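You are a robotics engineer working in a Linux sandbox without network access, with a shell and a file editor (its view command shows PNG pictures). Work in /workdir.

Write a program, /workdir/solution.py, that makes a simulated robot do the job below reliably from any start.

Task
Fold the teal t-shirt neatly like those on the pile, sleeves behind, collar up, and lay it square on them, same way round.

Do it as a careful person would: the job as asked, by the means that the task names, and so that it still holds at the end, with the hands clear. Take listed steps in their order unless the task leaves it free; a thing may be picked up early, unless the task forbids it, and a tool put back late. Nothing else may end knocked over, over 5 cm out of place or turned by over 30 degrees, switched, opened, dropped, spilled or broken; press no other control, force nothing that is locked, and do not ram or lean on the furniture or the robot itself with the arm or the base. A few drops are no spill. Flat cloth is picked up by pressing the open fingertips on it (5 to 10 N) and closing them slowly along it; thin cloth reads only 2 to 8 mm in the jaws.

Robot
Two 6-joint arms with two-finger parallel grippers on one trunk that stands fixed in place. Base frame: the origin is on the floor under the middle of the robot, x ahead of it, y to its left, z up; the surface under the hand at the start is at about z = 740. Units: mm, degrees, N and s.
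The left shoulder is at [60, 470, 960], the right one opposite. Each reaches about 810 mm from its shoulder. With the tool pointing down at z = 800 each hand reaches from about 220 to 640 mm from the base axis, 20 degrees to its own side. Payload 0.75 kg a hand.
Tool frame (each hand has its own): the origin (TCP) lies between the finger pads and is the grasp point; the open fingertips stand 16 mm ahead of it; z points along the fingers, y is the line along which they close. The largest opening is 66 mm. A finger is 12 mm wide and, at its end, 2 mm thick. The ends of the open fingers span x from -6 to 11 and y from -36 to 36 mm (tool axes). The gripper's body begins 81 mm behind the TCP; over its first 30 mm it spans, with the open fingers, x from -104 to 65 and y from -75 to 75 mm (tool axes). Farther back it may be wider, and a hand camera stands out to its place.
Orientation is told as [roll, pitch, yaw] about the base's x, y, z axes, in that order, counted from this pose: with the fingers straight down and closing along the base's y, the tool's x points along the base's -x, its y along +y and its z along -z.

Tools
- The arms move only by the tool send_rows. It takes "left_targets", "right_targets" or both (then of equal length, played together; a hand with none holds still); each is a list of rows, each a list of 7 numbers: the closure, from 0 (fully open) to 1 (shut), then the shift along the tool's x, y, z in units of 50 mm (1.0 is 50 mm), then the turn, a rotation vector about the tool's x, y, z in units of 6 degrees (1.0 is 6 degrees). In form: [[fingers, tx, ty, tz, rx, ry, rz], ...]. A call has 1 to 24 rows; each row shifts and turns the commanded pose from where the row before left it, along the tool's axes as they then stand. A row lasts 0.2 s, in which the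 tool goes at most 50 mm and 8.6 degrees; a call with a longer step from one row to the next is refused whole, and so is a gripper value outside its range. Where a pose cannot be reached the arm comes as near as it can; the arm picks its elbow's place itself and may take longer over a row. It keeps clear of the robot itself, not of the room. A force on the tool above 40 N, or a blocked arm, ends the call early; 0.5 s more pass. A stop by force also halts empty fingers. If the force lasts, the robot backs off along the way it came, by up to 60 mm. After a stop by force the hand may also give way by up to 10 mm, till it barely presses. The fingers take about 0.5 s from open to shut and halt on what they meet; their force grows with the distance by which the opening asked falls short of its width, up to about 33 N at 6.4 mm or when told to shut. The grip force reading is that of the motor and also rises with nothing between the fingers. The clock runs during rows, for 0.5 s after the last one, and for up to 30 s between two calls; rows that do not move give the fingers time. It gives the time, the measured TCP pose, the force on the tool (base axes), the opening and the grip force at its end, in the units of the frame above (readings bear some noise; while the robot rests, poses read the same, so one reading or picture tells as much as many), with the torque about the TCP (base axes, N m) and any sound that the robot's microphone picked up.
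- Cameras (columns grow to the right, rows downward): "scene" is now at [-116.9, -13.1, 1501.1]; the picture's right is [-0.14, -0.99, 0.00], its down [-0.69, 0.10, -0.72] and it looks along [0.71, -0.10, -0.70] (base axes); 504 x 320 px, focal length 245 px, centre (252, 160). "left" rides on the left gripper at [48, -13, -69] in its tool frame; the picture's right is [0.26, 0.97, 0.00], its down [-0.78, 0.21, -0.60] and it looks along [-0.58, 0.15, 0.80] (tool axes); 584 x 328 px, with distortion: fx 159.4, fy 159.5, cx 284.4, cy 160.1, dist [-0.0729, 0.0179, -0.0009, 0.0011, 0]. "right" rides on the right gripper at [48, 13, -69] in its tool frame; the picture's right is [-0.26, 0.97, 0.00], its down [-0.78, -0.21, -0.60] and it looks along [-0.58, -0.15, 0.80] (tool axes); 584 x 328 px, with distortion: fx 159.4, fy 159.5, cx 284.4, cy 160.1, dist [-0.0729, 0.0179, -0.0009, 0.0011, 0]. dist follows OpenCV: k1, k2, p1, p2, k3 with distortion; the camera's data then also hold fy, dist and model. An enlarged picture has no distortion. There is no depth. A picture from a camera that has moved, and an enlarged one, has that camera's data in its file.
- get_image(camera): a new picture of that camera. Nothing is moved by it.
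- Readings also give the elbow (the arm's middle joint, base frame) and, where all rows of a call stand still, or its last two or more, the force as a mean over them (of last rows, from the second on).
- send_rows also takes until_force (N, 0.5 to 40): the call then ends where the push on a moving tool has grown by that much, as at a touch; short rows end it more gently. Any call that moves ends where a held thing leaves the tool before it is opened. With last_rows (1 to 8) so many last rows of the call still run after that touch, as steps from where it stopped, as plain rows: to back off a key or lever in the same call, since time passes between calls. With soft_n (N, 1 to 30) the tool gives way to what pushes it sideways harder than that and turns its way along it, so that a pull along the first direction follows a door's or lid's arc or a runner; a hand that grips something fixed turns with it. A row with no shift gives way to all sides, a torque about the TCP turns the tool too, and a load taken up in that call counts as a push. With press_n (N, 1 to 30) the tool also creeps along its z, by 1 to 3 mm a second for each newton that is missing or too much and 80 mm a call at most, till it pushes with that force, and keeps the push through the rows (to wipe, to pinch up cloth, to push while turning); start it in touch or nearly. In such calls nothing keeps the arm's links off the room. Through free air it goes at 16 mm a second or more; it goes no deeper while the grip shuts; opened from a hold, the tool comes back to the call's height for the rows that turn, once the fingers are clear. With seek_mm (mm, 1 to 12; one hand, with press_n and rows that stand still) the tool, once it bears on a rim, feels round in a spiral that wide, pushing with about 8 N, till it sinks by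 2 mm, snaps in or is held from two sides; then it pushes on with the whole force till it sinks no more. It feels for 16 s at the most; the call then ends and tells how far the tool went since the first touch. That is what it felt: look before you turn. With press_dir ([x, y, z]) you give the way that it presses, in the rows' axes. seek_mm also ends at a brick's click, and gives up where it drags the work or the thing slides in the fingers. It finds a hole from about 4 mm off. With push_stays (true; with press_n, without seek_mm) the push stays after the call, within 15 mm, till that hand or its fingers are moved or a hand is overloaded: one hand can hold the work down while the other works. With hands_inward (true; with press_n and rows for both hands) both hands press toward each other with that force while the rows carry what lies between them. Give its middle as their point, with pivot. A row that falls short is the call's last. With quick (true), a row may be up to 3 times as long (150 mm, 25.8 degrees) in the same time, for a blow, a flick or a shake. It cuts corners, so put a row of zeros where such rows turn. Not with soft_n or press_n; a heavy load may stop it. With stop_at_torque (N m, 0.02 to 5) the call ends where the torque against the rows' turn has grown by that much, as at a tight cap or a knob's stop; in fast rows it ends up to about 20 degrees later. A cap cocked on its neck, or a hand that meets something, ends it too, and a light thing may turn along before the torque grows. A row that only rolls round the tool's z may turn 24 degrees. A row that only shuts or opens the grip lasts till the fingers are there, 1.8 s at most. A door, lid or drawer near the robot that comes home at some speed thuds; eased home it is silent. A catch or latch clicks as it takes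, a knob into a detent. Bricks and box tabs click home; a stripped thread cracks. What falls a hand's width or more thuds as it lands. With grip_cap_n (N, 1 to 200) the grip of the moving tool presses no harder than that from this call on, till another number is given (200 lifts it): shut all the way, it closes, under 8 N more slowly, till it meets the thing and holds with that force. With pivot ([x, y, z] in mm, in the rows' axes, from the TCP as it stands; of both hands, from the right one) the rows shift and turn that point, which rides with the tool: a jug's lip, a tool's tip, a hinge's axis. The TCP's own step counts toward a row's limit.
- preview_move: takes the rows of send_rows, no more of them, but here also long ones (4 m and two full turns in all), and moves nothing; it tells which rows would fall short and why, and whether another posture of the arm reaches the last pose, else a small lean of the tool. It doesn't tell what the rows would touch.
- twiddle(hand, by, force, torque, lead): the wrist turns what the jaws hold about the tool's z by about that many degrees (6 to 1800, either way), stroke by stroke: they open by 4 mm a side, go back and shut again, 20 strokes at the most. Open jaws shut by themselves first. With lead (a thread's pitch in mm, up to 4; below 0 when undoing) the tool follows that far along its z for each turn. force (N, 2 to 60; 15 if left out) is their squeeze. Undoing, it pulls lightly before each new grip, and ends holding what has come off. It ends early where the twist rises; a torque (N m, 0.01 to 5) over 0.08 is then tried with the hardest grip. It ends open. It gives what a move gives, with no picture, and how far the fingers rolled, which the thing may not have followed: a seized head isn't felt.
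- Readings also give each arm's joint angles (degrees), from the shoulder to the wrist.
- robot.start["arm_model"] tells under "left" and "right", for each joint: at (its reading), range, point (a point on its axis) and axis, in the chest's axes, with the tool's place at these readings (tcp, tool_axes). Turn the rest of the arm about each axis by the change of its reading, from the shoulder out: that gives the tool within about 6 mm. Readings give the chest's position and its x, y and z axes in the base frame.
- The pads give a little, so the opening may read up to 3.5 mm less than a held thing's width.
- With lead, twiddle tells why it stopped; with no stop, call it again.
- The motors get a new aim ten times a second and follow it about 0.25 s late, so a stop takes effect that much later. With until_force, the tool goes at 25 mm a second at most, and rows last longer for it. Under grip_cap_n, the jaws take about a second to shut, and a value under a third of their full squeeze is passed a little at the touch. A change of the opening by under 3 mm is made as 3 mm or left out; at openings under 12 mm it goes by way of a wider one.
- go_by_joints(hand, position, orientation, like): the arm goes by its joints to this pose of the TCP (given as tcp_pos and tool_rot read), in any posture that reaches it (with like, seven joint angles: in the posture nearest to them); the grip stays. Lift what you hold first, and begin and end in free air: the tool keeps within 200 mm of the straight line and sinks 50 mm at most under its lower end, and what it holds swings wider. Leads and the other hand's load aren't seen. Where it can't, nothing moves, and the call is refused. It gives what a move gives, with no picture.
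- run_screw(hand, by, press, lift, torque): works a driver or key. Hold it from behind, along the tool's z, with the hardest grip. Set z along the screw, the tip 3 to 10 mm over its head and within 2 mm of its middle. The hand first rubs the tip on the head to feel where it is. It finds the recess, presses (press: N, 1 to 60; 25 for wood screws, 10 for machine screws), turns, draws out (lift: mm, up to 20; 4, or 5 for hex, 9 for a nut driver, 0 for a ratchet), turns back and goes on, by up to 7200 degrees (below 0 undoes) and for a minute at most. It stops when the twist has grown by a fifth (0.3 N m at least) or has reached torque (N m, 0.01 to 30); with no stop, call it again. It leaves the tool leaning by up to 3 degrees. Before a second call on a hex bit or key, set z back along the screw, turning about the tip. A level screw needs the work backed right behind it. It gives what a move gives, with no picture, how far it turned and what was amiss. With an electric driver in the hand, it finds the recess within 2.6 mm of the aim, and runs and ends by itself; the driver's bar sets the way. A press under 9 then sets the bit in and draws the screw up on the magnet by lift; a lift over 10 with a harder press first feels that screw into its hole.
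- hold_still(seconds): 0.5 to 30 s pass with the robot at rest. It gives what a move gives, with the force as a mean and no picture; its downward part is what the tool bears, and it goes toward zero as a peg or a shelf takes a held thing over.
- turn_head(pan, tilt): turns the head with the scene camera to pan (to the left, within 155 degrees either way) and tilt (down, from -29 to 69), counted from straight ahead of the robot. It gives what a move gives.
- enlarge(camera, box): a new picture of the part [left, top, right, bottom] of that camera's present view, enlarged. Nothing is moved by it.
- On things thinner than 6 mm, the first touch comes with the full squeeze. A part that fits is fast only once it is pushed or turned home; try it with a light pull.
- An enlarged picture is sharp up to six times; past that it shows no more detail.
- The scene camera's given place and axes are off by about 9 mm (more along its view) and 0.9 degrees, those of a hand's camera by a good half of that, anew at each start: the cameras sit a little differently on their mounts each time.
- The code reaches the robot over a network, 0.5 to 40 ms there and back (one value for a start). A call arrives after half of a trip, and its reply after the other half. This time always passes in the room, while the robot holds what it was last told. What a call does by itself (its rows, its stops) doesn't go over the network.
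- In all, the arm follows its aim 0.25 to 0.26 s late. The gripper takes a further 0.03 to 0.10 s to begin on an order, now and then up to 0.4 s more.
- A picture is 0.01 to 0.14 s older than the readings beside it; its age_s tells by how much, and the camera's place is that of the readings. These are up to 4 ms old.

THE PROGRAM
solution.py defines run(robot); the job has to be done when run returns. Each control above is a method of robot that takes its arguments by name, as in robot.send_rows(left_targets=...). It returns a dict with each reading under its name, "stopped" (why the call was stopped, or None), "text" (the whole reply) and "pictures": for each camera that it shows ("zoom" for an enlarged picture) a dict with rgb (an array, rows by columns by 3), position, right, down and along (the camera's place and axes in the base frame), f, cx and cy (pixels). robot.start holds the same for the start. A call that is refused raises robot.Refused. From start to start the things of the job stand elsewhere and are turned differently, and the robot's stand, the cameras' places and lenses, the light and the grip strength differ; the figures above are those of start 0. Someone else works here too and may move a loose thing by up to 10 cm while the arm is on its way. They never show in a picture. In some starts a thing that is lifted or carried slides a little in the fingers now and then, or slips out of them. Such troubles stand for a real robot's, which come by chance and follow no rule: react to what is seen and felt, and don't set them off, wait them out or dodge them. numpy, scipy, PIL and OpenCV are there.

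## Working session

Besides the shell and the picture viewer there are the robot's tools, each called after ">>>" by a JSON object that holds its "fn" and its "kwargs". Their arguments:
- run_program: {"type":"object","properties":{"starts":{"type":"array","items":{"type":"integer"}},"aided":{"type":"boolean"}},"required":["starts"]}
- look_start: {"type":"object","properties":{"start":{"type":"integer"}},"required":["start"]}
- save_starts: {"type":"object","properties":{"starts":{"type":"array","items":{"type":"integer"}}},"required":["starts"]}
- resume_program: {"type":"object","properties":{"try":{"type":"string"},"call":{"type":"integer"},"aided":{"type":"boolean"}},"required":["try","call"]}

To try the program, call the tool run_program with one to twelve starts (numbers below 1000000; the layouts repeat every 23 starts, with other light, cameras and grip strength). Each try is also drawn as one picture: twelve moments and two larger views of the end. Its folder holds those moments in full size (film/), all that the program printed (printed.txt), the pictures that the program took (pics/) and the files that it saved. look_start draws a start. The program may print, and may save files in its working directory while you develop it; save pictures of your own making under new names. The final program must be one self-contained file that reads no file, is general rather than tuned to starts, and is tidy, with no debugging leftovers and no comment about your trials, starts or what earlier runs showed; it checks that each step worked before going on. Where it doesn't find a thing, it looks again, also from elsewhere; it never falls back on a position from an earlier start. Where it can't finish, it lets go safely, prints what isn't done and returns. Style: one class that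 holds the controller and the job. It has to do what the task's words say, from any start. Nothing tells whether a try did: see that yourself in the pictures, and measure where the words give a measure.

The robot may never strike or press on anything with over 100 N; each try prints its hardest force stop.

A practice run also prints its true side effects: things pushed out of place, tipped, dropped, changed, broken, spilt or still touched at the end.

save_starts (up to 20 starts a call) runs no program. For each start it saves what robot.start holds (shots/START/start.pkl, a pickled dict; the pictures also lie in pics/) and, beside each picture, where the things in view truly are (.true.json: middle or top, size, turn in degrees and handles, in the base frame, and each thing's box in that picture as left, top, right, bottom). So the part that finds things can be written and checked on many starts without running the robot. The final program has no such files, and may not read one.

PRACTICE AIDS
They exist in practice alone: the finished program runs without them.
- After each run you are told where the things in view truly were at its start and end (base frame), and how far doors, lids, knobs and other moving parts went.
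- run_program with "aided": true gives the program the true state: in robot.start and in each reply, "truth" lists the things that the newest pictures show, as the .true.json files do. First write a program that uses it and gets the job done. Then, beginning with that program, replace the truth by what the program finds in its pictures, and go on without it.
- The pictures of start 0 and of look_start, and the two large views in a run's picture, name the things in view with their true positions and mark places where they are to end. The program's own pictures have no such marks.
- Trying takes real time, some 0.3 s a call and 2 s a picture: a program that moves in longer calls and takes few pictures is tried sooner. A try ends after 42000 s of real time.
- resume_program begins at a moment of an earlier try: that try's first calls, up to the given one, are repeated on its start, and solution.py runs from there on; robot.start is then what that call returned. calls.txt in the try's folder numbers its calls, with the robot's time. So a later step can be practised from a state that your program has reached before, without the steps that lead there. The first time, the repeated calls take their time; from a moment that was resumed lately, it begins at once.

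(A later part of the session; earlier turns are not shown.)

```bash
cd /workdir && sed -n 1,380p solution.py
```

```text
"""Folds the teal t-shirt and lays it on the pile of folded shirts.

Lengths are in mm and angles in degrees, in the base frame. A hand's place is that of its
fingertips. Left and right of the shirt are as seen with its front up and its collar far.
"""
import itertools
import re
from contextlib import suppress
from types import SimpleNamespace

import cv2
import numpy as np
from scipy.ndimage import map_coordinates
from scipy.optimize import least_squares
from scipy.spatial import KDTree
from scipy.spatial.transform import Rotation

HANDS = ('left', 'right')
SIDE = {'left': 1., 'right': -1.}
SHOULDER = {'left': np.array([60., 470., 960.]), 'right': np.array([60., -470., 960.])}
PARK = {'left': np.array([300., 640., 1034.]), 'right': np.array([300., -640., 1034.])}
DOWN = np.diag([-1., 1., -1.])      # tool axes with the fingers straight down
TIP = 16.                           # from the TCP to the fingertips
WRIST = 216.                        # from the wrist to the fingertips
ARM = 606.                          # from the shoulder to the wrist, stretched out
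JAWS = 66.
GRIPPER = np.array(list(itertools.product((-104., 65.), (-75., 75.), (-97., -130.))))    # its body, from the fingertips
TABLE = 740.
NEAREST = 232.                      # fingertips stay this far ahead, clear of the robot's deck
HEAD_POSES = ((0., 50.), (-25., 55.), (25., 55.), (0., 62.))
MAP_ORIGIN = np.array([140., -620.])    # views from above: row = x, column = y, 1 mm a pixel
MAP_SHAPE = (760, 1240)
PILE_HEIGHT = 42.
PILE_SIZE = np.array([229., 189.])
PILE_GYRATION = 105.
TURN_WEIGHT = 1.6                   # a degree of the pile's turn counts as a shift by this much
STAND_OFF = 38.                     # from where a pushing hand comes down to where it meets the pile
PACKET_LEVEL = TABLE + PILE_HEIGHT + 18     # where the folded shirt is widest when it lies on the pile
PARALLAX = 12.                      # its lowest layers seem to reach this much nearer than they do
SPREAD = 8.                         # its held edge falls this much farther out when it is let go
BODY = 156.                         # half the width of the shirt's body
FOLD = 90.                          # from the shirt's centre line to each side fold
HEM = -293.                         # along the shirt, from the middle of its print
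CREASE = -73.                       # where the hands lift the shirt to halve it
HALVED = -86.                       # where the rounded edge of that fold then lies
COLLAR = 133.
SHOULDER_LINE = ((0, 40, 52, 132, 160), (COLLAR - 13, COLLAR - 8, COLLAR, COLLAR - 33, COLLAR - 42))
# The hands' way over the pile: how far left of its middle and how high. Going right, the hanging shirt is drawn
# over the pile's edge, which smooths it and tucks its right side under; coming back lays its front on top.
LAY = (((215, 205), (120, 140)), ((20, 145),), ((-113, 190), (-113, 140)), ((-60, 124), (15, 56), (32, 42), (76, 22)))
LIFT = ((45, 150), (75, 300))
STEPS = 30                          # looks and moves for one fold, at most
ATTEMPTS = 3


def run(robot):
    ShirtFolder(robot).run()


class ShirtFolder:
    def __init__(self, robot):
        self.robot = robot
        self.reply = robot.start
        self.aim = {h: self.measured(h) for h in HANDS}
        self.opening = {h: JAWS for h in HANDS}
        self.yaw = {}                   # of each holding hand, from the line between the hands
        self.misses = 0
        self.ends = []                  # where the shirt was last let go, the newer tip first
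        self.kinds = []                 # of the holds by which it has been laid out
        self.head = None
        self.overview = None
        self.mount = np.zeros(6)
        self.white = np.ones(3)
        self.table = np.ones(MAP_SHAPE, bool)
        self.near = NEAREST
        self.pile = None                # its middle and the azimuth of its collar
        self.home = None                # the same before it was first pushed

    # ---------------------------------------------------------------- geometry

    @staticmethod
    def way(azimuth):
        return np.array([np.cos(np.radians(azimuth)), np.sin(np.radians(azimuth))])

    @staticmethod
    def azimuth(vector):
        return float(np.degrees(np.arctan2(vector[1], vector[0])))

    @staticmethod
    def wrap(angle, period=360.):
        return (angle + period / 2) % period - period / 2

    def frame(self, azimuth):
        """Rows: the given direction and the one to its left."""
        return np.array([self.way(azimuth), self.way(azimuth + 90)])

    def tilt(self, toward, angle):
        """The turn that makes fingers which point down point toward an azimuth."""
        return Rotation.from_rotvec(np.array([*self.way(toward - 90), 0]) * np.radians(angle)).as_matrix()

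    def tool(self, yaw, lean=0.):
        """Tool axes for jaws that close level and across the azimuth yaw."""
        return self.tilt(yaw, lean) @ Rotation.from_euler('z', yaw, degrees=True).as_matrix() @ DOWN

    @staticmethod
    def strain(hand, place, fingers):
        """How far the arm is past its limits with the fingers pointing these ways; below 0 it is at ease."""
        wrist = place - WRIST * fingers - SHOULDER[hand]
        level, length = np.linalg.norm(wrist[..., :2], axis=-1), np.linalg.norm(wrist, axis=-1)
        rise, elbow = np.degrees([np.arctan2(wrist[..., 2], level), np.arccos(np.minimum(1, length / ARM))])
        dip = np.degrees(np.arctan2(-fingers[..., 2], (fingers[..., :2] * wrist[..., :2]).sum(-1) / level))
        bend = dip + rise - elbow
        return np.max([length - ARM + 18, 4 * (12.5 - rise - elbow), 2 * (14 - bend), 2 * (bend - 120)], 0)

    def gap(self, poses):
        """The room between the two grippers' bodies."""
        left, right = (place + GRIPPER @ axes.T for place, axes in (poses[h] for h in HANDS))
        ways = self.way(np.arange(0, 360, 5))
        return ((left[:, :2] @ ways).min(0) - (right[:, :2] @ ways).max(0)).max()

    def pose(self, hand, place, axes):
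        """The asked pose, with the tool tilted from or toward the shoulder as far as the arm needs."""
        place, angles = np.array(place, float), np.arange(-45, 88)
        tilts = self.tilt(self.azimuth(place - SHOULDER[hand]), angles[:, None]) @ axes
        strain = np.maximum(self.strain(hand, place, tilts[..., 2]), 1000 * (tilts[:, 2, 2] + .05))
        return place, tilts[np.argmin(100 * strain.clip(0) + np.abs(angles))]

    # ---------------------------------------------------------------- moving

    def measured(self, hand):
        axes = Rotation.from_euler('xyz', self.reply[hand + '_tool_rot'], degrees=True).as_matrix() @ DOWN
        return np.array(self.reply[hand + '_tcp_pos']) + TIP * axes[:, 2], axes

    def move(self, *legs, step=48., rows=1, opening=None, gently=False, **options):
        """Goes through the legs, each a dict of hand: pose. False if the robot stopped early or fell well short."""
        hands = [h for h in HANDS if any(h in leg for leg in legs)]
        at = {h: (self.aim[h][0] - TIP * self.aim[h][1][:, 2], self.aim[h][1]) for h in hands}
        table = {h: [] for h in hands}
        for leg in legs:
            self.aim.update(leg)
            shift = {h: self.aim[h][0] - TIP * self.aim[h][1][:, 2] - at[h][0] for h in hands}
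            turn = {h: Rotation.from_matrix(at[h][1].T @ self.aim[h][1]).as_rotvec() for h in hands}
            count = int(np.ceil(max(rows, *(np.linalg.norm(v) / step for v in shift.values()),
                                    *(np.degrees(np.linalg.norm(v)) / 8.4 / max(1, step / 50) for v in turn.values()))))
            for h, _ in itertools.product(hands, range(count)):
                place, axes = at[h]
                table[h].append(np.r_[axes.T @ shift[h] / 50, np.degrees(turn[h]) / 6] / count)
                at[h] = place + shift[h] / count, axes @ Rotation.from_rotvec(turn[h] / count).as_matrix()
        for h in hands:
            before, self.opening[h] = self.opening[h], self.opening[h] if opening is None else opening
            openings = np.linspace(before if gently else self.opening[h], self.opening[h], len(table[h]) + 1)[1:]
            table[h] = np.c_[1 - openings / JAWS, table[h]].tolist()
        shortfalls = []
        for first in range(0, len(table[hands[0]]), 24):
            self.reply = self.robot.send_rows(**{h + '_targets': table[h][first:first + 24] for h in hands}, **options)
            shortfalls += map(float, re.findall(r'short by ([\d.]+) mm', self.reply['text']))
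            failed = self.reply['stopped'] or max(shortfalls, default=0) > 12
            if failed:
                break
        if failed or shortfalls:
            self.aim.update({h: self.measured(h) for h in hands})
        return not failed

    def shifted(self, hands, by):
        return {h: (self.aim[h][0] + by, self.aim[h][1]) for h in hands}

    def park(self, hands=HANDS):
        """Lifts the hands and takes them out of the camera's way."""
        raised = {h: self.pose(h, np.maximum(self.aim[h][0], [-np.inf, -np.inf, TABLE + 150]), self.aim[h][1])
                  for h in hands}
        self.move(raised, {h: (PARK[h], DOWN) for h in hands})
        for h in hands:
            for _ in range(3):
                try:
                    self.reply = self.robot.go_by_joints(hand=h, position=(PARK[h] + [0, 0, TIP]).tolist(),
                                                         orientation=[0, 0, 0])
                    self.aim[h] = PARK[h], DOWN
                    break
                except self.robot.Refused:
                    self.move(self.shifted([h], (PARK[h] - self.aim[h][0]) / 3), {h: (PARK[h], DOWN)})

    def touch_down(self, goals, opening, force):
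        """Sets the fingertips down at the goals, hand: (place, axes), and presses."""
        poses = {h: self.pose(h, *goal) for h, goal in goals.items()}
        self.move({h: self.pose(h, place + [0, 0, 130], axes) for h, (place, axes) in poses.items()},
                  {h: (place + [0, 0, 40], axes) for h, (place, axes) in poses.items()}, opening=opening)
        lag = {h: np.clip(self.aim[h][0] - self.measured(h)[0], -12, 12) * [1, 1, 0] for h in goals}
        self.move({h: (place + lag[h] + [0, 0, 7 + 14 * np.linalg.norm(axes[:2, 2])], axes)
                   for h, (place, axes) in poses.items()}, rows=3)
        for _ in range(6):
            heights = {h: self.measured(h)[0][2] for h in goals}
            self.move(self.shifted(goals, [0, 0, -2.5]), rows=3, press_n=force)
            for h in goals:
                place, axes = self.aim[h]
                self.aim[h] = place + axes[:, 2] * (self.measured(h)[0][2] - 2 - place[2]) / axes[2, 2], axes
            if all(heights[h] - self.measured(h)[0][2] < 4 for h in goals):
                break

    # ---------------------------------------------------------------- seeing

    def camera(self, picture, mount=None):
        """The 3 x 4 matrix of a picture, corrected for how the camera sits on its mount."""
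        mount = self.mount if mount is None else mount
        axes = np.array([picture[k] for k in ('right', 'down', 'along')], float)
        place = np.array(picture['position']) + mount[3:] @ axes
        axes = Rotation.from_rotvec(np.radians(mount[:3])).as_matrix() @ axes
        lens = np.array([[picture['f'], 0, picture['cx'] - .5], [0, picture['f'], picture['cy'] - .5], [0, 0, 1]])
        return lens @ np.c_[axes, -axes @ place]

    def pixels(self, picture, points, mount=None):
        matrix = self.camera(picture, mount)
        seen = np.asarray(points, float) @ matrix[:, :3].T + matrix[:, 3]
        return seen[..., :2] / seen[..., 2:]

    def turn_head(self, pan, tilt):
        if (pan, tilt) != self.head:
            self.head, self.reply = (pan, tilt), self.robot.turn_head(pan=pan, tilt=tilt)
        self.overview = self.robot.get_image(camera='scene')['pictures']['scene']

    def photograph(self, low, high, z=TABLE):
        """An enlarged picture of the level rectangle between two corners."""
        spots = self.pixels(self.overview, [(x, y, z) for x in (low[0], high[0]) for y in (low[1], high[1])])
        size = self.overview['rgb'].shape[1::-1]
        box = [*np.clip(spots.min(0), 0, size), *np.clip(spots.max(0) + 1, 0, size)]
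        return self.robot.enlarge(camera='scene', box=[int(v) for v in box])['pictures']['zoom']

    def from_above(self, picture, z):
        """The picture laid onto the plane at height z, with the table's white as 1."""
        plane = np.array([[0, 1, MAP_ORIGIN[0]], [1, 0, MAP_ORIGIN[1]], [0, 0, z], [0, 0, 1]])
        view = cv2.warpPerspective(picture['rgb'], self.camera(picture) @ plane, MAP_SHAPE[::-1],
                                   flags=cv2.INTER_LINEAR | cv2.WARP_INVERSE_MAP)
        return (cv2.GaussianBlur(view, (0, 0), 1) / self.white).astype(np.float32)

    @staticmethod
    def disc(radius):
        return cv2.getStructuringElement(cv2.MORPH_ELLIPSE, (2 * radius + 1,) * 2)

    def blob(self, mask):
        """The largest patch of a mask, with its holes filled."""
        mask = cv2.morphologyEx(mask.astype(np.uint8), cv2.MORPH_OPEN, self.disc(2))
        mask = cv2.morphologyEx(mask, cv2.MORPH_CLOSE, self.disc(3))
        outlines = cv2.findContours(mask, cv2.RETR_EXTERNAL, cv2.CHAIN_APPROX_NONE)[0]
        return cv2.drawContours(np.zeros_like(mask), sorted(outlines, key=cv2.contourArea)[-1:], -1, 1, -1) > 0

    @staticmethod
    def points(mask):
        return np.argwhere(mask) + MAP_ORIGIN

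    @staticmethod
    def holds(mask, points):
        """Whether the mask is set at each of the points."""
        index = np.clip(np.round(np.asarray(points) - MAP_ORIGIN).astype(int), 0, np.subtract(MAP_SHAPE, 1))
        return mask[index[..., 0], index[..., 1]]

    @staticmethod
    def teal(view):
        red, green, blue = np.moveaxis(view, -1, 0)
        return (red < .8 * green) & (blue > .92 * green) & (blue < 1.4 * green + .02) & (green > .025)

    @staticmethod
    def colourfulness(view):
        return 1 - view.min(-1) / (view.max(-1) + 1e-3)

    def survey_table(self):
        """Takes the table's colour and outline; returns where it is bare."""
        self.white = np.ones(3)
        view = self.from_above(self.overview, TABLE)
        self.white = np.median(view[160:620, 170:1070].reshape(-1, 3), 0)
        view = cv2.GaussianBlur(view / self.white, (0, 0), 3)
        bare = (self.colourfulness(view) < .1) & (view[..., 1] > .55)
        bare[:int(NEAREST - MAP_ORIGIN[0]) - 10] = False
        bare = cv2.morphologyEx(bare.astype(np.uint8), cv2.MORPH_OPEN, self.disc(15)) > 0
        left, top, width, height = cv2.boundingRect(self.blob(bare).astype(np.uint8))
        self.near = max(NEAREST, top + MAP_ORIGIN[0] + 8)
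        self.table = np.zeros(MAP_SHAPE, bool)
        self.table[top * (self.near > NEAREST + 15):top + height - 1, left + 1:left + width - 1] = True
        return bare & self.table

    def sight_fingertip(self, hand):
        """Where the near corner of the shut fingertips is and where a picture shows it, if it does."""
        place, axes = self.measured(hand)
        corner = place + 11 * axes[:, 0]
        picture = self.photograph(corner[:2] - 70, corner[:2] + 70, corner[2])
        expected, beside, ahead = self.pixels(picture, [corner, corner + axes[:, 1], corner + axes[:, 2]])
        scale = np.linalg.norm(beside - expected)
        image = cv2.GaussianBlur(picture['rgb'], (0, 0), 1) / self.white
        image /= np.percentile(image[..., 1], 75)
        near = cv2.circle(np.zeros(image.shape[:2], np.uint8),
                          np.round(expected).astype(int), int(60 * scale), 1, -1) > 0
        finger = np.argwhere(self.blob(near & (image[..., 1] < .58) & (np.ptp(image, axis=-1) < .14)))[:, ::-1]
        if len(finger) < 200:
            return None
        lead = finger @ (ahead - expected) / np.linalg.norm(ahead - expected)
        seen = finger[lead > lead.max() - 3].mean(0)
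        return (picture, corner, seen, scale) if np.linalg.norm(seen - expected) < 48 * scale else None

    def calibrate(self):
        """Finds how the head camera sits on its mount from the sight of the fingertips over bare table.

        The table is then surveyed again, through the corrected camera.
        """
        self.turn_head(*HEAD_POSES[0])
        room = cv2.distanceTransform(self.survey_table().astype(np.uint8), cv2.DIST_L2, 5)
        eye, z = np.array(self.overview['position']), TABLE + 95
        spots = {h: [] for h in HANDS}
        for h, wish in itertools.product(HANDS, ((520, 400), (540, 260), (500, 110))):
            grid = np.array([(x, SIDE[h] * y) for x in range(460, 600, 20) for y in range(110, 500, 20)], float)
            backdrop = eye[:2] + (grid - eye[:2]) * (eye[2] - TABLE) / (eye[2] - z)
            cost = (np.linalg.norm(grid * [1, SIDE[h]] - wish, axis=1)
                    + 20 * np.maximum(0, 50 - self.holds(room, backdrop))
                    + 3 * np.maximum(0, np.linalg.norm(grid - SHOULDER[h][:2], axis=1) - 580))
            spots[h].append([*grid[np.argmin(cost)], z])
        sights = []
        for pair in zip(*spots.values()):
            self.move({h: self.pose(h, spot, self.tool(self.azimuth(spot - eye), 3))
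                       for h, spot in zip(HANDS, pair)}, opening=0)
            sights += filter(None, map(self.sight_fingertip, HANDS))

        def misfit(mount):
            errors = [(self.pixels(picture, place, mount) - seen) / scale / 3 for picture, place, seen, scale in sights]
            return np.concatenate([*errors, mount[:3] / .7, mount[3:] / 6])

        self.mount = least_squares(misfit, np.zeros(6), loss='soft_l1').x
        self.survey_table()
        self.park()

    def search(self, name, colours, z):
        """A close view from above of the thing with these colours, and its mask. The head tries several angles."""
        for head in HEAD_POSES:
            self.turn_head(*head)
            points = self.points(self.blob(colours(self.from_above(self.overview, z)) & self.table))
            if len(points) > 8000:
                view = self.from_above(self.photograph(points.min(0) - 35, points.max(0) + 35, z), z)
                mask = self.blob(colours(view) & self.table)
                if mask.sum() > 8000:
                    return view, mask
        raise RuntimeError(f'{name} is not to be seen')

    def rectangle(self, points):
        """Middle, azimuth of the longer side, and (length, width) of the rectangle around points."""
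        middle, size, azimuth = cv2.minAreaRect(points.astype(np.float32))
        return np.array(middle), azimuth + 90 * (size[1] > size[0]), np.array(sorted(size)[::-1])

    # ---------------------------------------------------------------- the pile

    def find_pile(self):
        """Looks where the pile lies. A view in which it is partly hidden doesn't count."""
        def colours(view):
            return (self.colourfulness(view) > .35) & ~self.teal(view) & (view.max(-1) > .2)

        view, pile = self.search('the pile', colours, TABLE + PILE_HEIGHT - 9)
        tint = view / (view.sum(-1, keepdims=True) + 1e-3)
        alike = np.linalg.norm(tint - np.median(tint[pile], 0), axis=-1) < .12
        top = self.blob(alike & pile)
        middle, azimuth, size = self.rectangle(self.points(top))
        printed = self.points(top & ~alike)
        if len(printed) and (printed.mean(0) - middle) @ self.way(azimuth) > 0:
            azimuth = self.wrap(azimuth + 180)
        if self.pile is None or np.abs(size + 9 - PILE_SIZE).max() < 16:
            self.pile = middle + 5 * self.way(azimuth), azimuth

    def on_pile(self, places):
        """Places as lengths along and across the pile, from its middle."""
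        return (places - self.pile[0]) @ self.frame(self.pile[1]).T

    def ground(self, place):
        """The place with the height of what the shirt lies on there."""
        return np.append(place, TABLE + PILE_HEIGHT * np.all(np.abs(self.on_pile(place)) < PILE_SIZE / 2 + 15))

    def lane(self, half=145.):
        """The y at which a shirt that is held twice this wide stays clear of the pile."""
        return max(60., self.pile[0][1] + np.abs(self.frame(self.pile[1])[:, 1]) @ PILE_SIZE / 2 + 32 + max(half, 145))

    def can_push(self, contacts, headings, shirt):
        """Whether the right hand has reach and room at each place, and behind it where it would come down."""
        places = np.array([contacts, contacts - STAND_OFF * self.way(headings).T])
        reach = np.linalg.norm(places - SHOULDER['right'][:2], axis=-1)
        room = places[..., 0] - 50 * np.cos(np.radians(headings)).clip(0) > NEAREST + 10
        free = shirt is None or self.beyond(shirt, places.reshape(-1, 2)).reshape(2, -1) > 45
        return room & free & (reach < 640) & (reach > 190) & self.holds(self.table, places)
```

```bash
cd /workdir && sed -n 380,720p solution.py
```

```text
        return room & free & (reach < 640) & (reach > 190) & self.holds(self.table, places)

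    def arcs(self, middle, azimuth):
        """The arcs along which a pile that lies so can be pushed from one of its sides, step by step."""
        for quarter, drift, bend in itertools.product(range(4), np.linspace(-.15, .15, 7), np.linspace(-.24, .24, 25)):
            depth, half = PILE_SIZE[::-1] / 2 if quarter % 2 else PILE_SIZE / 2
            turning, drifting = -PILE_GYRATION ** 2 * np.radians(bend), -depth * drift
            if abs(turning + drifting) > half - 45:
                continue
            turns = azimuth + bend * np.arange(10., 280., 5.)
            headings = turns + 90 * quarter
            ahead, left = self.way(headings).T, self.way(headings + 90).T
            middles = middle + np.cumsum(ahead + drift * left, 0) * 5 + 5 * (ahead[0] + drift * left[0])
            contacts = middles - (depth + 7) * ahead + np.clip(turning + drifting, 60 - half, half - 60) * left
            opposite = middles + (depth + 7) * ahead + np.clip(turning - drifting, 60 - half, half - 60) * left
            yield SimpleNamespace(middles=middles, turns=turns, contacts=contacts, opposite=opposite, headings=headings,
                                  effort=20 * abs(drift) + 20 * abs(bend) + 6 * (quarter == 2))

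    def plan_push(self, cost, shirt, homeward):
        """The push that lowers the cost most: its contacts, its headings, and the pile after it.

        Unless it is homeward, the push must be one that can be undone.
        """
        best = (self.displacement if homeward else cost)(self.pile[0][None], np.array([self.pile[1]]))[0] - 4, None
        for arc in self.arcs(*self.pile):
            pushing, starting = self.can_push(arc.contacts, arc.headings, shirt)
            reversible = homeward or self.can_push(arc.opposite, arc.headings + 180, None).all(0)
            allowed = np.logical_and.accumulate(pushing) & starting[0] & reversible
            costs = np.where(allowed, cost(arc.middles, arc.turns) + arc.effort, np.inf)
            last = int(np.argmin(costs))
            if costs[last] < best[0]:
                best = costs[last], (arc.contacts[:last + 1], arc.headings[:last + 1],
                                     (arc.middles[last], arc.turns[last]))
        return best[1]

    def push(self, contacts, headings):
        """Slides the right hand's spread fingertips lightly along the table against the pile's side.

        Both tips have to stay on the table, or they push the upper shirts off the lowest; it stops if they won't.
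        """
        hand, halfway = 'right', len(contacts) // 2
        backward = abs(self.wrap(headings[halfway] - self.azimuth(contacts[halfway] - SHOULDER[hand][:2]))) > 90

        def level_jaws(place, heading):
            leans = np.arange(26 if backward else 20, -40, -1)
            axes = self.tilt(heading, leans[:, None]) @ self.tool(heading + 180 * backward)
            return place, axes[np.argmin(100 * (self.strain(hand, place, axes[..., 2]) + 2).clip(0) - leans)]

        self.touch_down({hand: level_jaws(np.append(contacts[0] - STAND_OFF * self.way(headings[0]), TABLE),
                                          headings[0])}, JAWS, 2)
        floor = self.measured(hand)[0][2]
        stops = list(zip(contacts + 5 * self.way(headings).T, headings))[::-4][::-1]
        for stage in [stops[:1]] + [stops[first:first + 2] for first in range(1, len(stops), 2)] + [stops[-1:]]:
            if self.measured(hand)[0][2] > floor + 7:
                self.move(self.shifted([hand], [0, 0, -3]), rows=5, press_n=2,
                          press_dir=(-self.aim[hand][1][2]).tolist())
            level = self.aim[hand][0][2] = self.measured(hand)[0][2]
            if level > floor + 7:
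                break
            lag = np.clip(self.aim[hand][0] - self.measured(hand)[0], -15, 15)
            self.move(*[{hand: level_jaws([*place, min(level, floor + 3)] + lag, heading)} for place, heading in stage],
                      step=10.5, press_n=1, press_dir=(-self.aim[hand][1][2]).tolist())
        self.move({hand: self.pose(hand, self.aim[hand][0] + [*(-35 * self.way(stage[0][1])), 15], self.aim[hand][1])})
        self.park([hand])

    def move_pile(self, cost, enough, find, shirt, homeward):
        """Pushes the pile, keeping off the shirt, until it lies well enough; returns the number of pushes."""
        for pushes in range(6):
            plan = None if enough(*self.pile) else self.plan_push(cost, shirt, homeward)
            if plan is None:
                return pushes
            self.home = self.home or self.pile
            contacts, headings, self.pile = plan
            self.push(contacts, headings)
            find()
        return 6

    def out_of_reach(self, middles, azimuths):
        """By how much a pile lies too far off for folding a shirt onto it with both hands."""
        def at(along, across):
            return middles + along * self.way(azimuths).T + across * self.way(azimuths + 90).T

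        return np.max([np.linalg.norm(at(-90, -113) - SHOULDER['left'][:2], axis=-1) - 790,
                       np.linalg.norm(at(72, 78) - SHOULDER['right'][:2], axis=-1) - 705,
                       self.near - at(-90, 78)[..., 0], 3 * (np.abs(self.wrap(azimuths + 25)) - 35)], 0)

    def displacement(self, middles, azimuths):
        middle, azimuth = self.home or self.pile
        return np.hypot(np.linalg.norm(middles - middle, axis=-1), TURN_WEIGHT * self.wrap(azimuths - azimuth))

    def pile_at_home(self):
        return self.home is None or self.displacement(*self.pile) < 42

    def fetch_pile(self, shirt):
        """Pushes the pile up beside the shirt, where both hands reach all of it. True if it was pushed.

        The first push also turns its collar ahead if it can; later ones are kept short, for the sake of the way back.
        """
        rim = np.array([(along, across) for along in (-1, -.5, 0, .5, 1) for across in (-1, 1)]) * PILE_SIZE / 2

        def cost(middles, azimuths):
            rims = middles + rim[:, :1, None] * self.way(azimuths).T + rim[:, 1:, None] * self.way(azimuths + 90).T
            room = self.beyond(shirt, rims.reshape(-1, 2)).reshape(len(rim), -1).min(0)
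            askew = np.maximum(0, -12 - self.wrap(azimuths)) * self.pile_at_home()
            return (np.maximum(0, self.out_of_reach(middles, azimuths) + 20) + 2 * np.maximum(0, 20 - room)
                    + .5 * askew + .1 * self.displacement(middles, azimuths))

        self.find_pile()
        pushes = self.move_pile(cost, lambda *pile: self.out_of_reach(*pile) < 4, self.find_pile, shirt, homeward=False)
        if self.out_of_reach(*self.pile) > 40:
            raise RuntimeError('the pile cannot be brought within reach of both hands')
        return pushes > 0

    def return_pile(self, find, shirt=None):
        """Pushes the pile back to where it lay. True if it was pushed.

        If need be it goes by way of a place that is one push from there.
        """
        if self.home is None:
            return False
        places = []
        for arc in self.arcs(*self.home):
            pushing, starting = self.can_push(arc.opposite, arc.headings + 180, shirt)
            places.append(np.c_[arc.middles, TURN_WEIGHT * arc.turns][np.logical_and.accumulate(pushing) & starting])
        stopovers = KDTree(np.vstack(places))

        def cost(middles, azimuths):
            off = self.displacement(middles, azimuths)
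            detour = stopovers.query(np.c_[middles, TURN_WEIGHT * azimuths], distance_upper_bound=30)[0]
            return np.minimum(off, 25 + .1 * off + detour)

        return self.move_pile(cost, lambda *pile: self.displacement(*pile) < 28, find, shirt, homeward=True) > 0

    # ---------------------------------------------------------------- seeing the shirt

    def look(self, z=TABLE + 4):
        """The shirt from above: its points, the distance from its outline, and the points of its print."""
        view, mask = self.search('the teal t-shirt', self.teal, z)
        points = self.points(mask)
        inside = cv2.distanceTransform(mask.astype(np.uint8), cv2.DIST_L2, 5)
        outside = cv2.distanceTransform((~mask).astype(np.uint8), cv2.DIST_L2, 5)
        red, green = view[..., 0], view[..., 1]
        printed = (red > 1.9 * np.median(red[mask])) & (red > .75 * green) & (inside > 6)
        shirt = SimpleNamespace(view=view, mask=mask, points=points, distance=outside - inside, print_mask=printed,
                                printed=self.points(printed), front_up=printed.sum() > 2500)
        return shirt

    @staticmethod
    def beyond(shirt, places):
        """How far outside the shirt's outline each place is; negative inside."""
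        return map_coordinates(shirt.distance, (np.atleast_2d(places) - MAP_ORIGIN).T, order=1, mode='nearest')

    def edge(self, shirt, start, azimuth):
        """Where a line from a place on the shirt leaves it."""
        line = start + np.arange(500)[:, None] * self.way(azimuth)
        return line[np.argmax(self.beyond(shirt, line) > 0)]

    def fit(self, shirt, end):
        """Lays the outline of a smooth shirt, whose lower edge lies about at end, over the seen one."""
        across = np.linspace(-135, 135, 11)
        top = np.c_[np.interp(np.abs(.9 * across), *SHOULDER_LINE), .9 * across]

        def gaps(pose):
            sides = [(along, side) for side in (BODY, -BODY) for along in np.arange(end + 15, max(end + 30, -75), 30)]
            marks = np.vstack([top, np.c_[np.full(11, pose[3]), across], sides])
            found = self.beyond(shirt, pose[:2] + marks @ self.frame(pose[2]))
            if end > HEM:       # the hem may show beyond the shoulders
                found[:11] -= found[:11].clip(top[:, 0] - COLLAR, 0)
            return found

        def misfit(pose):
            astray = (shirt.printed.mean(0) - pose[:2]) / 1.5 if len(shirt.printed) > 300 else np.zeros(2)
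            return np.r_[gaps(pose), astray, (pose[3] - end) / 10]

        guesses = [[*(shirt.points.mean(0) - (COLLAR + end) / 2 * self.way(azimuth)), azimuth, end]
                   for azimuth in range(-180, 180, 30)]
        best = min((least_squares(misfit, guess, loss='soft_l1', f_scale=6, x_scale=[1, 1, .3, 1], max_nfev=25)
                    for guess in guesses),
                   key=lambda result: result.cost).x
        errors = np.abs(gaps(best))
        return SimpleNamespace(origin=best[:2], azimuth=self.wrap(best[2]), end=best[3],
                               worst=errors.max(), mean=errors.mean())

    def tips(self, shirt):
        """The corners and flaps that stick out of the shirt: rows of x, y and how far they do."""
        radius = min(55, -.75 * shirt.distance.min())
        from_core = cv2.distanceTransform((shirt.distance > -radius).astype(np.uint8), cv2.DIST_L2, 5)
        proud = (from_core - radius) * shirt.mask
        count, labels = cv2.connectedComponents((proud > 4).astype(np.uint8))
        patches = [labels == label for label in range(1, count)]
        return np.array([[*np.average(self.points(patch), 0, proud[patch] ** 2), proud[patch].max()]
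                         for patch in patches]).reshape(-1, 3)

    def depth(self):
        """How far from an edge to pinch; it varies after a miss."""
        return 17 + self.misses % 3 * 5

    def inset(self, shirt, place, hand):
        """The nearest place deep enough inside the outline to pinch, within the hand's reach if that is close."""
        deep = self.points(shirt.distance <= max(-self.depth(), shirt.distance.min() + 3))
        deep = deep[deep[:, 0] >= min(self.near + 6, deep[:, 0].max())]
        far = np.linalg.norm(deep - SHOULDER[hand][:2], axis=1) > 698
        return deep[np.argmin(np.linalg.norm(deep - place, axis=1) + 35 * far)]

    def packet(self):
        """The shirt on the pile, with the middle and azimuth of the rectangle around it."""
        packet = self.look(PACKET_LEVEL)
        packet.middle, azimuth, _ = self.rectangle(packet.points)
        packet.azimuth = self.pile[1] + self.wrap(azimuth - self.pile[1], 90)
        return packet

    def side(self, points, azimuth):
        """How far from the origin one side of a rectangle of points lies: its bulk, and its outermost point."""
        outward, sideways = self.frame(azimuth) @ points.T
        return np.median([outward[np.abs(sideways - step) < 5].max(initial=0)
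                          for step in range(-70, 71, 10)]), outward.max()

    def placed(self, packet):
        """The packet's points along and across the pile. What shows beyond the near side is the lowest layer."""
        placed = self.on_pile(packet.points)
        placed[:, 0] += np.clip(-min(PILE_SIZE[0] / 2, self.side(placed, 180)[0]) - placed[:, 0], 0, PARALLAX)
        return placed

    def overhang(self, packet):
        """How far the packet's edges lie from the pile's. Rows: near and right, far and left."""
        placed = self.placed(packet)
        return np.array([placed.min(0) + PILE_SIZE / 2, placed.max(0) - PILE_SIZE / 2])

    def slant(self, packet):
        """The angle by which the packet's right edge is turned from the pile's."""
        along, across = self.on_pile(packet.points).T
        near, far = (across[np.abs(along - at) < 10].min(initial=0) for at in (-65, 65))
        return self.azimuth([130, far - near])

    def shoulder(self, packet):
        """How much farther the packet's right shoulder reaches than its left."""
        along, across = self.on_pile(packet.points).T
        return along[across < -20].max(initial=0) - along[across > 20].max(initial=0)

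    def wrinkles(self, packet, left=np.inf):
        """How unevenly the plain cloth is shaded, up to a line that far left of the pile's middle."""
        shade = np.log(cv2.GaussianBlur(packet.view[..., 2], (0, 0), 2) + 1e-3)
        plain = (packet.distance < -16) & (cv2.dilate(packet.print_mask.astype(np.uint8), self.disc(14)) == 0)
        counted = self.on_pile(self.points(plain))[:, 1] < left
        uneven = np.abs(shade - cv2.GaussianBlur(shade, (0, 0), 6))[plain][counted]
        return uneven.sum() / max(1, len(uneven))

    def faults(self, packet, tolerance=1.):
        """What is wrong with the shirt as it lies on the pile. The tolerance scales the limits."""
        turned = self.frame(packet.azimuth - self.pile[1]).T
        points, printed = self.placed(packet) @ turned, self.on_pile(packet.printed) @ turned
        size, middle = np.ptp(points, axis=0), (points.min(0) + points.max(0)) / 2
        sticking_out = max(np.ptp(self.side(points - middle, turn)) for turn in (90, 180, 270))
        checks = {'its size is not that of the pile': np.abs(size - PILE_SIZE).max() > 23 * tolerance,
                  'its edges are off those of the pile': np.abs(self.overhang(packet)).max() > 22 * tolerance,
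                  'it is not square': len(points) < .82 * size.prod() or abs(packet.azimuth - self.pile[1]) > 9,
                  'a part sticks out': sticking_out > 15 * tolerance,
                  'it is wrinkled': self.wrinkles(packet) > .032 * tolerance,
                  'its front is not in the middle on top':
                      len(printed) < 2800 or np.abs(printed.mean(0) - middle + [25, 0]).max() > 21 * tolerance}
        return [fault for fault, found in checks.items() if found]

    # ---------------------------------------------------------------- holding cloth

    def stances(self, hand, place, ridge=0., weight=0.):
        """The tool axes with which a hand can pinch at a place, each with a cost for leaning and missing the ridge."""
        outward = self.azimuth(place - SHOULDER[hand])
        found = []
        for off, lean in itertools.product(np.arange(-90, 90, 7.5), range(0, 43, 3)):
            axes = self.tool(outward + self.wrap(ridge + off - outward, 180), lean)
            if self.strain(hand, place - [0, 0, 8], axes[:, 2]) <= -2:
                found.append((lean ** 2 / 30 + weight * abs(off), axes))
        return found

    def stand(self, places, ridge, weight):
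        """The best poses for pinching at places, hand: (x, y, z), that keep the grippers apart; or None."""
        choices = itertools.product(*(self.stances(h, place, ridge, weight) for h, place in places.items()))
        for choice in sorted(choices, key=lambda choice: sum(cost for cost, _ in choice)):
            poses = {h: (place, axes) for (h, place), (_, axes) in zip(places.items(), choice)}
            if len(poses) == 1 or self.gap(poses) > 22:
                return poses
        return None

    def holding(self):
        return [h for h in HANDS if self.opening[h] == 0 and self.reply[h + '_grip_width'] > 1.1]

    def pinch(self, poses, force=6, opening=46, draw=9):
        """Presses the open fingertips on the cloth and shuts them. False, with the hands parked, if they miss it.

        A leaning hand tends to skid as it shuts, so it is drawn back a little.
        """
        self.touch_down(poses, opening, force)
        if opening > 46:
            self.move(self.shifted(poses, [0, 0, 0]), rows=7, opening=14, gently=True, press_n=force)
        shut = {h: (self.aim[h][0] + [*(-draw * axes[:2, 2]), -1], self.aim[h][1]) for h, (_, axes) in poses.items()}
        for _ in range(3):
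            if self.move(shut, opening=0, press_n=force):
                break
        self.move(self.shifted(poses, [0, 0, 4]), rows=3)
        self.yaw = {h: self.azimuth(axes[:, 1]) - 90 - self.bar()[3] for h, (_, axes) in poses.items()}
        if len(self.holding()) == len(poses):
            return True
        self.misses += 1
        self.release()
        return False

    def release(self):
        for _ in range(3):
            if self.move(self.shifted(HANDS, [0, 0, 2]), rows=3, opening=28):
                break
        self.move({h: self.pose(h, place - 50 * axes[:, 2] + [0, 0, 25], axes)
                   for h, (place, axes) in self.aim.items()})
        self.park()
        self.ends = []

    def bar(self):
        """The line between the hands: x, y, z of its middle, its azimuth and half its length."""
        left, right = (self.aim[h][0] for h in HANDS)
        return np.array([*(left + right) / 2, self.azimuth(left - right), np.linalg.norm((left - right)[:2]) / 2])

    def carry(self, *stops, step=46., steady=None, **options):
        """Takes the bar through stops, each a dict of what changes. True if both hands still hold.

        A stop's rise is how much higher the right hand is than the left.
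        """
        sag = {h: np.clip(self.aim[h][0][2] - self.measured(h)[0][2], 0, 30) for h in HANDS}
        now, legs = np.append(self.bar() - [0, 0, np.mean(list(sag.values())), 0, 0], stops[0].get('rise', 0)), []
        for stop in stops:
            change = np.array([stop.get(name, value)
                               for name, value in zip(('x', 'y', 'z', 'azimuth', 'half', 'rise'), now)]) - now
            change[3] = self.wrap(change[3])
            way = np.linalg.norm(change[:3]) + abs(np.radians(change[3])) * now[4] + abs(change[4])
            count = int(np.ceil(max(way / step, abs(change[3]) / 7, 1)))
            for x, y, z, azimuth, half, rise in now + np.outer(np.arange(1, count + 1) / count, change):
                places = {h: [x, y, z + sag[h]] + SIDE[h] * np.append(half * self.way(azimuth), -rise / 2)
                          for h in HANDS}
                legs.append(self.steady_poses(places, azimuth, *steady) if steady
                            else self.upright_poses(places, azimuth))
            now = now + change
        done = self.move(*legs, step=49.5, **options)
        return done and len(self.holding()) == 2
```

```bash
cd /workdir && sed -n 720,1070p solution.py
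```

```text
        return done and len(self.holding()) == 2

    def upright_poses(self, places, azimuth):
        """Poses for both hands that lean apart only as far as the grippers need."""
        for lean in range(0, 46, 3):
            poses = {h: self.pose(h, places[h], self.tilt(azimuth, -SIDE[h] * lean) @ self.tool(azimuth + self.yaw[h]))
                     for h in HANDS}
            if self.gap(poses) > 26:
                break
        return poses

    def steady_poses(self, places, azimuth, along, across):
        """Poses for both hands that keep near one lean, along and across the bar, so as not to twist the held edge."""
        pitch, roll = (v.reshape(-1, 1) for v in np.meshgrid(np.arange(-70, 71, 4), np.arange(-68, 69, 4)))

        def ranked(hand, cost):
            axes = self.tilt(azimuth + 90, roll) @ self.tilt(azimuth, pitch) @ self.tool(azimuth + self.yaw[hand])
            lowest = places[hand][2] + (axes[:, 2] @ GRIPPER.T).min(1)
            cost = (cost[:, 0] + 500 * self.strain(hand, places[hand], axes[..., 2]).clip(0)
                    + 200 * (TABLE + 70 - lowest).clip(0))
            return axes[np.argsort(cost)]

        left = ranked('left', (pitch - along) ** 2 + .15 * (roll - across) ** 2)[0]
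        for right in ranked('right', .3 * pitch ** 2 + .5 * (roll - across) ** 2)[:900]:
            poses = {'left': (places['left'], left), 'right': (places['right'], right)}
            if self.gap(poses) > 24:
                break
        return poses

    def stretch(self, least, most):
        """Draws the hands apart until the cloth is taut. Below least it is pulled harder, if the grip bears it."""
        for attempt in range(4):
            before, azimuth = dict(self.aim), self.bar()[3]
            self.carry({'half': most}, step=15, until_force=7 + 2.5 * attempt)
            outward = np.append(self.way(azimuth), 0)
            gains = [(self.aim[h][0] - before[h][0]) @ outward for h in HANDS]
            self.aim = {h: (before[h][0] + gain * outward, self.aim[h][1]) for h, gain in zip(HANDS, gains)}
            if min(self.reply[h + '_gripper_force'] for h in HANDS) < 10:
                least = min(least, BODY)
            if len(self.holding()) < 2 or self.bar()[4] > least or attempt > 1 and gains[0] - gains[1] < 12:
                break
        return len(self.holding()) == 2

    def set_down(self):
        """Lays down whatever is still held, drawing it out along the table, and lets go."""
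        holding = self.holding()
        if len(holding) == 2:
            self.carry({'z': TABLE + 400}, {'x': 280, 'y': self.lane(), 'azimuth': 90}, {'x': 520, 'z': TABLE + 14})
        elif holding:
            hand, other = holding[0], HANDS[holding[0] == 'left']
            place, axes = self.aim[hand][0], self.tool(self.azimuth(self.aim[hand][1][:, 1]) - 90)
            self.move(self.shifted([other], [0, 90 * SIDE[other], 60]), opening=28)
            self.park([other])
            path = np.vstack([np.linspace(place, [*place[:2], TABLE + 480], 7)[1:],
                              np.linspace([*place[:2], TABLE + 480], [320, 170, TABLE + 480], 7)[1:],
                              np.linspace([320, 170, TABLE + 440], [520, self.lane() - 60, TABLE + 30], 12)])
            self.move(*[{hand: self.pose(hand, place, axes)} for place in path])
        self.release()

    def let_go(self, laid):
        """Lets go where the hands are if the shirt was laid, else sets it down first."""
        if laid:
            self.release()
        else:
            self.set_down()
        return laid

    # ---------------------------------------------------------------- shaking the shirt out

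    def last_held(self, place):
        return any(np.linalg.norm(place - end) < 90 for end in self.ends)

    def pairs(self, shirt, flat):
        """Places for both hands to hang the shirt by, the most promising first, each pair with its kind.

        Hung by its hem or by its sleeves a shirt falls smooth. Where neither shows, one end of the last
        hold is paired with a tip that then hung free, which leads from corner to corner.
        """
        def either_way(*places, kind='tips'):
            return [(dict(zip(hands, places)), kind) for hands in (HANDS, HANDS[::-1])]

        def outermost(direction):
            return shirt.points[np.argmax(shirt.points @ direction)]

        ahead, left = self.frame(flat.azimuth)
        if flat.mean < 9 and flat.end < HEM + 18:
            hem = [flat.origin + flat.end * ahead + SIDE[h] * BODY * (left if shirt.front_up else -left) for h in HANDS]
            yield dict(zip(HANDS, hem)), 'hem'
            yield dict(zip(HANDS[::-1], hem)), 'crossed hem'
        hem = [outermost([-1, SIDE[h]]) for h in HANDS]
        straight = np.abs(self.beyond(shirt, np.linspace(*hem, 12)) + 18).max() < 36
        hem_wide = abs(np.linalg.norm(hem[0] - hem[1]) - 2 * BODY) < 40 + 40 * shirt.front_up
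        if straight and hem_wide and len(shirt.points) > 68000:
            yield dict(zip(HANDS, hem)), 'hem'
        spread = flat.mean < 9 and flat.end < HEM + 90 or flat.mean < 16 and abs(flat.azimuth) < 25
        if spread and self.kinds[-6:].count('sleeves') < 3:
            yield from either_way(outermost(.3 * ahead + left), outermost(.3 * ahead - left), kind='sleeves')
        tips = self.tips(shirt)
        if self.ends:
            normal = self.way(self.azimuth(self.ends[1] - self.ends[0]) + 90)
            free = tips[np.argsort(-np.abs((tips[:, :2] - self.ends[0]) @ normal) - 3 * tips[:, 2])][:2, :2]
            for end, tip in [*itertools.product(self.ends, free),
                             *itertools.product(self.ends, [np.mean(self.ends, 0) - [150, 0]])]:
                if not self.last_held(tip):
                    yield from either_way(tip, end)
        tips = tips[tips[:, 2] > 8]
        if len(tips) < 2:
            tips = np.array([[*outermost(self.way(azimuth)), 0] for azimuth in range(0, 360, 15)])
        if len(shirt.points) < 50000:
            yield {h: tips[np.argmax(SIDE[h] * tips[:, 1] - .35 * tips[:, 0] + 2 * tips[:, 2].clip(0, 25)), :2]
                   for h in HANDS}, 'tips'
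        apart = np.linalg.norm(tips[:, None, :2] - tips[:, :2], axis=-1) + tips[:, 2] + tips[:, 2:]
        yield from either_way(*tips[list(np.unravel_index(np.argmax(apart), apart.shape)), :2])

    def grasp(self, shirt, pair, kind):
        """Poses for pinching the shirt just inside a pair of places, or None."""
        places = {h: self.ground(self.inset(shirt, place, h)) for h, place in pair.items()}
        across = places['left'] - places['right']
        if across[1] < -60 or np.linalg.norm(across) < 120:
            return None
        return self.stand(places, self.azimuth(across) - 90 * ('hem' in kind), .4)

    def pull(self, shirt, pair):
        """Pulls the one of two places that is worse to get at toward where its hand reaches well."""
        places = dict(zip(HANDS, sorted(pair.values(), key=lambda place: -place[1])))
        needy = max(HANDS, key=lambda h: np.linalg.norm(places[h] - SHOULDER[h][:2]))
        goal = np.array([400, self.lane() + (160 if needy == 'left' else -90)])
        for place in np.linspace(places[needy], goal, 12):
            hand = min(HANDS, key=lambda h: np.linalg.norm(place - SHOULDER[h][:2]))
            place = self.ground(self.inset(shirt, place, hand))
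            poses = self.stand({hand: place}, 0, 0)
            if poses:
                by = goal - place[:2]
                by *= min(1, 130 / np.linalg.norm(by))
                if self.pinch(poses):
                    self.move(*[{hand: self.pose(hand, place + [*share * by, height], poses[hand][1])}
                                for share, height in ((.2, 30), (.5, 35), (.8, 30), (1, 14))], step=30)
                    self.release()
                return

    def hang(self, poses, kind):
        """Pinches the shirt, hangs it up and stretches it. False, with the hands parked, if that fails."""
        if not self.pinch(poses):
            return False
        raised = {'x': 380, 'y': self.lane(), 'z': TABLE + 440, 'azimuth': 90, 'half': self.bar()[4] + 4}
        least, most = (130, 149) if 'hem' in kind else (210, 260)
        if self.carry({'x': 400, 'z': TABLE + 220}, raised) and self.stretch(least, most):
            return True
        return self.let_go(False)

    def lay_out(self, away):
        """Draws the hanging shirt out over the table, away from the robot or toward it. True if that went well."""
        half = self.bar()[4] - 3
        drop = float(np.interp(half, [160, 215], [395, 285]))
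        y = self.lane(half)
        if away:
            first, last = 200, min(300 + drop, 60 + np.sqrt(705 ** 2 - (y - half + 470) ** 2))
        else:
            first, last = min(700, 60 + np.sqrt(750 ** 2 - (y - half + 470) ** 2)), self.near + 32
        ahead = np.sign(last - first)
        return (self.carry({'x': first, 'y': y, 'z': TABLE + drop + 35, 'half': half})
                and self.carry({'z': TABLE + drop + 5}, {'x': last - 35 * ahead, 'z': TABLE + 30},
                               {'x': last, 'z': TABLE + 10, 'half': half - 6}))

    def change_hands(self):
        """Sets the held hem down crosswise and hangs the shirt up again with each hand at the other's corner."""
        y = max(-40, self.lane() - 135)
        laid = self.carry({'x': 400, 'y': y + 60, 'z': TABLE + 410, 'azimuth': 0, 'half': self.bar()[4] - 3},
                          {'y': 190, 'z': TABLE + 180 - y}, {'y': y + 30, 'z': TABLE + 30}, {'y': y, 'z': TABLE + 10})
        pair = {h: self.aim[other][0][:2] for h, other in zip(HANDS, HANDS[::-1])}
        poses = self.let_go(laid) and self.grasp(self.look(), pair, 'hem')
        return poses and self.hang(poses, 'hem')

    def shake_out(self, shirt, flat):
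        """Takes the shirt a step nearer to lying smooth, front up and collar far, by a hold unlike the last."""
        for pair, kind in self.pairs(shirt, flat):
            new = kind == 'crossed hem' or not all(map(self.last_held, pair.values()))
            if poses := new and self.grasp(shirt, pair, kind):
                break
        else:
            self.pull(shirt, pair)
            return
        if self.hang(poses, kind) and (kind != 'crossed hem' or self.change_hands()):
            laid = self.lay_out(away='hem' not in kind)
            ends = [self.aim[h][0][:2] for h in pair]
            if self.let_go(laid):
                self.ends = ends
                self.kinds.append(kind)

    def take_off(self):
        """Lifts the shirt off the pile by its chest, where it lies thick, and sets it down on the table."""
        place = self.inset(self.look(PACKET_LEVEL - 8), self.pile[0] + 45 * self.way(self.pile[1]), 'right')
        poses = self.stand({'right': self.ground(place) + [0, 0, 15]}, self.pile[1], .2)
        if poses and self.pinch(poses, 4):
            self.set_down()

    # ---------------------------------------------------------------- folding

    def crease_grasp(self, shirt, flat):
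        """Poses at both ends of the cross crease; None unless the shirt lies smooth, front up and collar far."""
        if not (shirt.front_up and abs(flat.azimuth) < 20
                and flat.mean < 5.5 and flat.worst < 22 and flat.end < HEM + 18):
            return None
        ahead, left = self.frame(flat.azimuth)
        below = flat.origin + (CREASE - 30) * ahead         # clear of the sleeves
        places = {h: self.edge(shirt, below, flat.azimuth + 90 * SIDE[h]) + 30 * ahead
                  - (self.depth() + 1) * SIDE[h] * left for h in HANDS}
        return self.stand({h: np.append(place, TABLE) for h, place in places.items()}, flat.azimuth + 90, 1)

    def fold_across(self, poses):
        """Hangs the shirt from its middle and lays it down with the hem half under and the collar to the right."""
        def short(way, height):
            return dict(zip('xy', [max(405, self.near + 155), 193] - way * self.way(80)), z=TABLE + height, azimuth=-10)

        if self.pinch(poses):
            self.let_go(self.carry({'z': TABLE + 120}, {'x': 420, 'y': 50, 'z': TABLE + 290, 'azimuth': 70})
                        and self.stretch(138, 160)
                        and self.carry({**short(305, 275), 'half': self.bar()[4] - 3})
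                        and self.carry(short(305, 215), short(215, 172), short(45, 40), short(0, 12), step=35))

    def side_grasp(self, shirt, halved):
        """Poses at both ends of the left fold line; None unless the shirt lies neatly halved, collar to the right."""
        if not (shirt.front_up and abs(halved.azimuth + 98) < 22
                and halved.mean < 4.5 and halved.worst < 22 and abs(halved.end - HALVED) < 20):
            return None
        ahead, left = self.frame(halved.azimuth)
        line = halved.origin + FOLD * left
        places = {'left': self.edge(shirt, line, halved.azimuth + 180) + (self.depth() - 1) * ahead,
                  'right': line + (COLLAR - 26 - self.depth()) * ahead}
        return self.stand({h: np.append(place, TABLE) for h, place in places.items()}, halved.azimuth, 1.5)

    def sweep(self, stops, trim, step):
        """Carries the shirt across the pile through stops, which are drawn in where an arm doesn't reach them.

        The trim gives half the bar's length, its twist from the pile, its shift along and across the pile,
        and its rise while the shirt hangs.
        """
        def at(along, across):
            offset = trim.shift + np.stack(np.broadcast_arrays(along, across), -1)
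            return self.pile[0] + offset @ self.frame(self.pile[1])

        def too_far(hand, reach):
            along, across = -SIDE[hand] * trim.half * self.way(trim.twist)
            return np.sum(np.linalg.norm(at(along, line + across) - SHOULDER[hand][:2], axis=1) > reach)

        line = np.arange(-113., 251.)
        ends = min(line[0] + too_far('left', 793), -80), -60, 120, max(line[-1] - too_far('right', 743), 180)
        return self.carry(*[dict(zip('xy', at(0, np.interp(across, (line[0], -60, 120, line[-1]), ends))),
                                 z=TABLE + PILE_HEIGHT + height, azimuth=self.pile[1] + 180 + trim.twist,
                                 half=trim.half, rise=np.interp(height, (30, 135), (0, trim.rise)))
                            for across, height in stops], step=step, steady=(-22, 35))

    def fold_onto_pile(self, poses, halved):
        """Hangs the halved shirt from its left fold line and lays it on the pile with both sides under. True if it did.

        It is looked at before the hands let go, and lifted and laid anew if it lies badly.
        """
        left, right = (poses[h][0][:2] for h in HANDS)
        along = ((left + right) / 2 - halved.origin) @ self.way(halved.azimuth) - (COLLAR + halved.end) / 2 + 13
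        trim = SimpleNamespace(half=np.linalg.norm(left - right) / 2 + 10, twist=0, shift=np.array([along, -4]), rise=0)
        if not self.pinch(poses, 8, 62):
            return False
        held = self.carry({'x': 420, 'z': TABLE + 150}, {'x': 420, 'y': 100, 'z': TABLE + 375, 'azimuth': 90})
        self.aim = {h: (np.append(self.measured(h)[0][:2], place[2]), axes) for h, (place, axes) in self.aim.items()}
        held = held and self.carry({'half': trim.half}, step=15)
        self.find_pile()
        for approach, tolerance in (((), .85), (LIFT, .95), (LIFT, 1.05), (LIFT, np.inf)):
            held = (held and self.sweep([*approach, (250, 295)], trim, 46)
                    and all(self.sweep(stops, trim, 30) for stops in LAY))
            if not held:
                break
            packet = self.packet()
            overhang, slant = self.overhang(packet) + np.diag([0, SPREAD]), self.slant(packet)
            flap, shoulder = np.ptp(self.side(self.placed(packet), 180)), self.shoulder(packet)
            longer = overhang[1, 0] - overhang[0, 0]
            if max(np.abs(overhang).max() / 20, longer / 17, -longer / 22, abs(slant) / 7, flap / 13.5, shoulder / 24,
                   self.wrinkles(packet, 25) / .036) < tolerance:
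                break
            off = np.clip(overhang.mean(0) - [6, 0], -20, 20)
            trim.shift -= [.35, .75] * off
            trim.rise = np.clip(trim.rise - .8 * off[0] + .25 * flap, -20, 26)
            trim.twist = np.clip(trim.twist - .6 * slant, -3, 6)
        return self.let_go(held)

    def fold(self):
        """Works the shirt from however it lies until it is laid on the pile, looking before each step."""
        for _ in range(STEPS):
            shirt = self.look()
            if self.beyond(shirt, self.pile[0]) < 50:
                self.take_off()
                continue
            halved, flat = self.fit(shirt, HALVED), self.fit(shirt, HEM)
            if poses := self.side_grasp(shirt, halved):
                if not self.fetch_pile(shirt) and self.fold_onto_pile(poses, halved):
                    return
            elif poses := self.crease_grasp(shirt, flat):
                self.fold_across(poses)
            else:
                self.find_pile()
                if not self.return_pile(self.find_pile, shirt):
                    self.shake_out(shirt, flat)
        raise RuntimeError('the t-shirt could not be folded')

    # ---------------------------------------------------------------- the job

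    def finish(self):
        """Checks the laid shirt, pushes the pile back with it and checks again. Returns what is wrong with the shirt.

        The second check is more lenient, as the shirt is then seen more from the side.
        """
        packet = self.packet()
        faults = self.faults(packet)
        offset, turn = self.frame(packet.azimuth) @ (self.pile[0] - packet.middle), self.pile[1] - packet.azimuth

        def follow_pile():
            nonlocal packet
            packet = self.packet()
            self.pile = packet.middle + offset @ self.frame(packet.azimuth), packet.azimuth + turn

        self.return_pile(follow_pile)
        return faults or self.faults(packet, 1.4)

    def job(self):
        """Folds the shirt, again if it comes out badly. Returns what is left wrong."""
        self.park()
        self.calibrate()
        self.find_pile()
        for _ in range(ATTEMPTS):
            self.fold()
            faults = self.finish()
            if not faults:
                break
        return [f'the t-shirt is on the pile, but {fault}' for fault in faults]

    def run(self):
        try:
            undone = self.job()
        except (RuntimeError, ValueError, self.robot.Refused) as trouble:
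            undone = [str(trouble)]
            with suppress(RuntimeError, ValueError, self.robot.Refused):
                self.set_down()
                if self.home:
                    self.return_pile(self.find_pile, self.look())
        if not self.pile_at_home():
            undone.append('the pile is not back in its place')
        for what in undone:
            print('Not done:', what)
```

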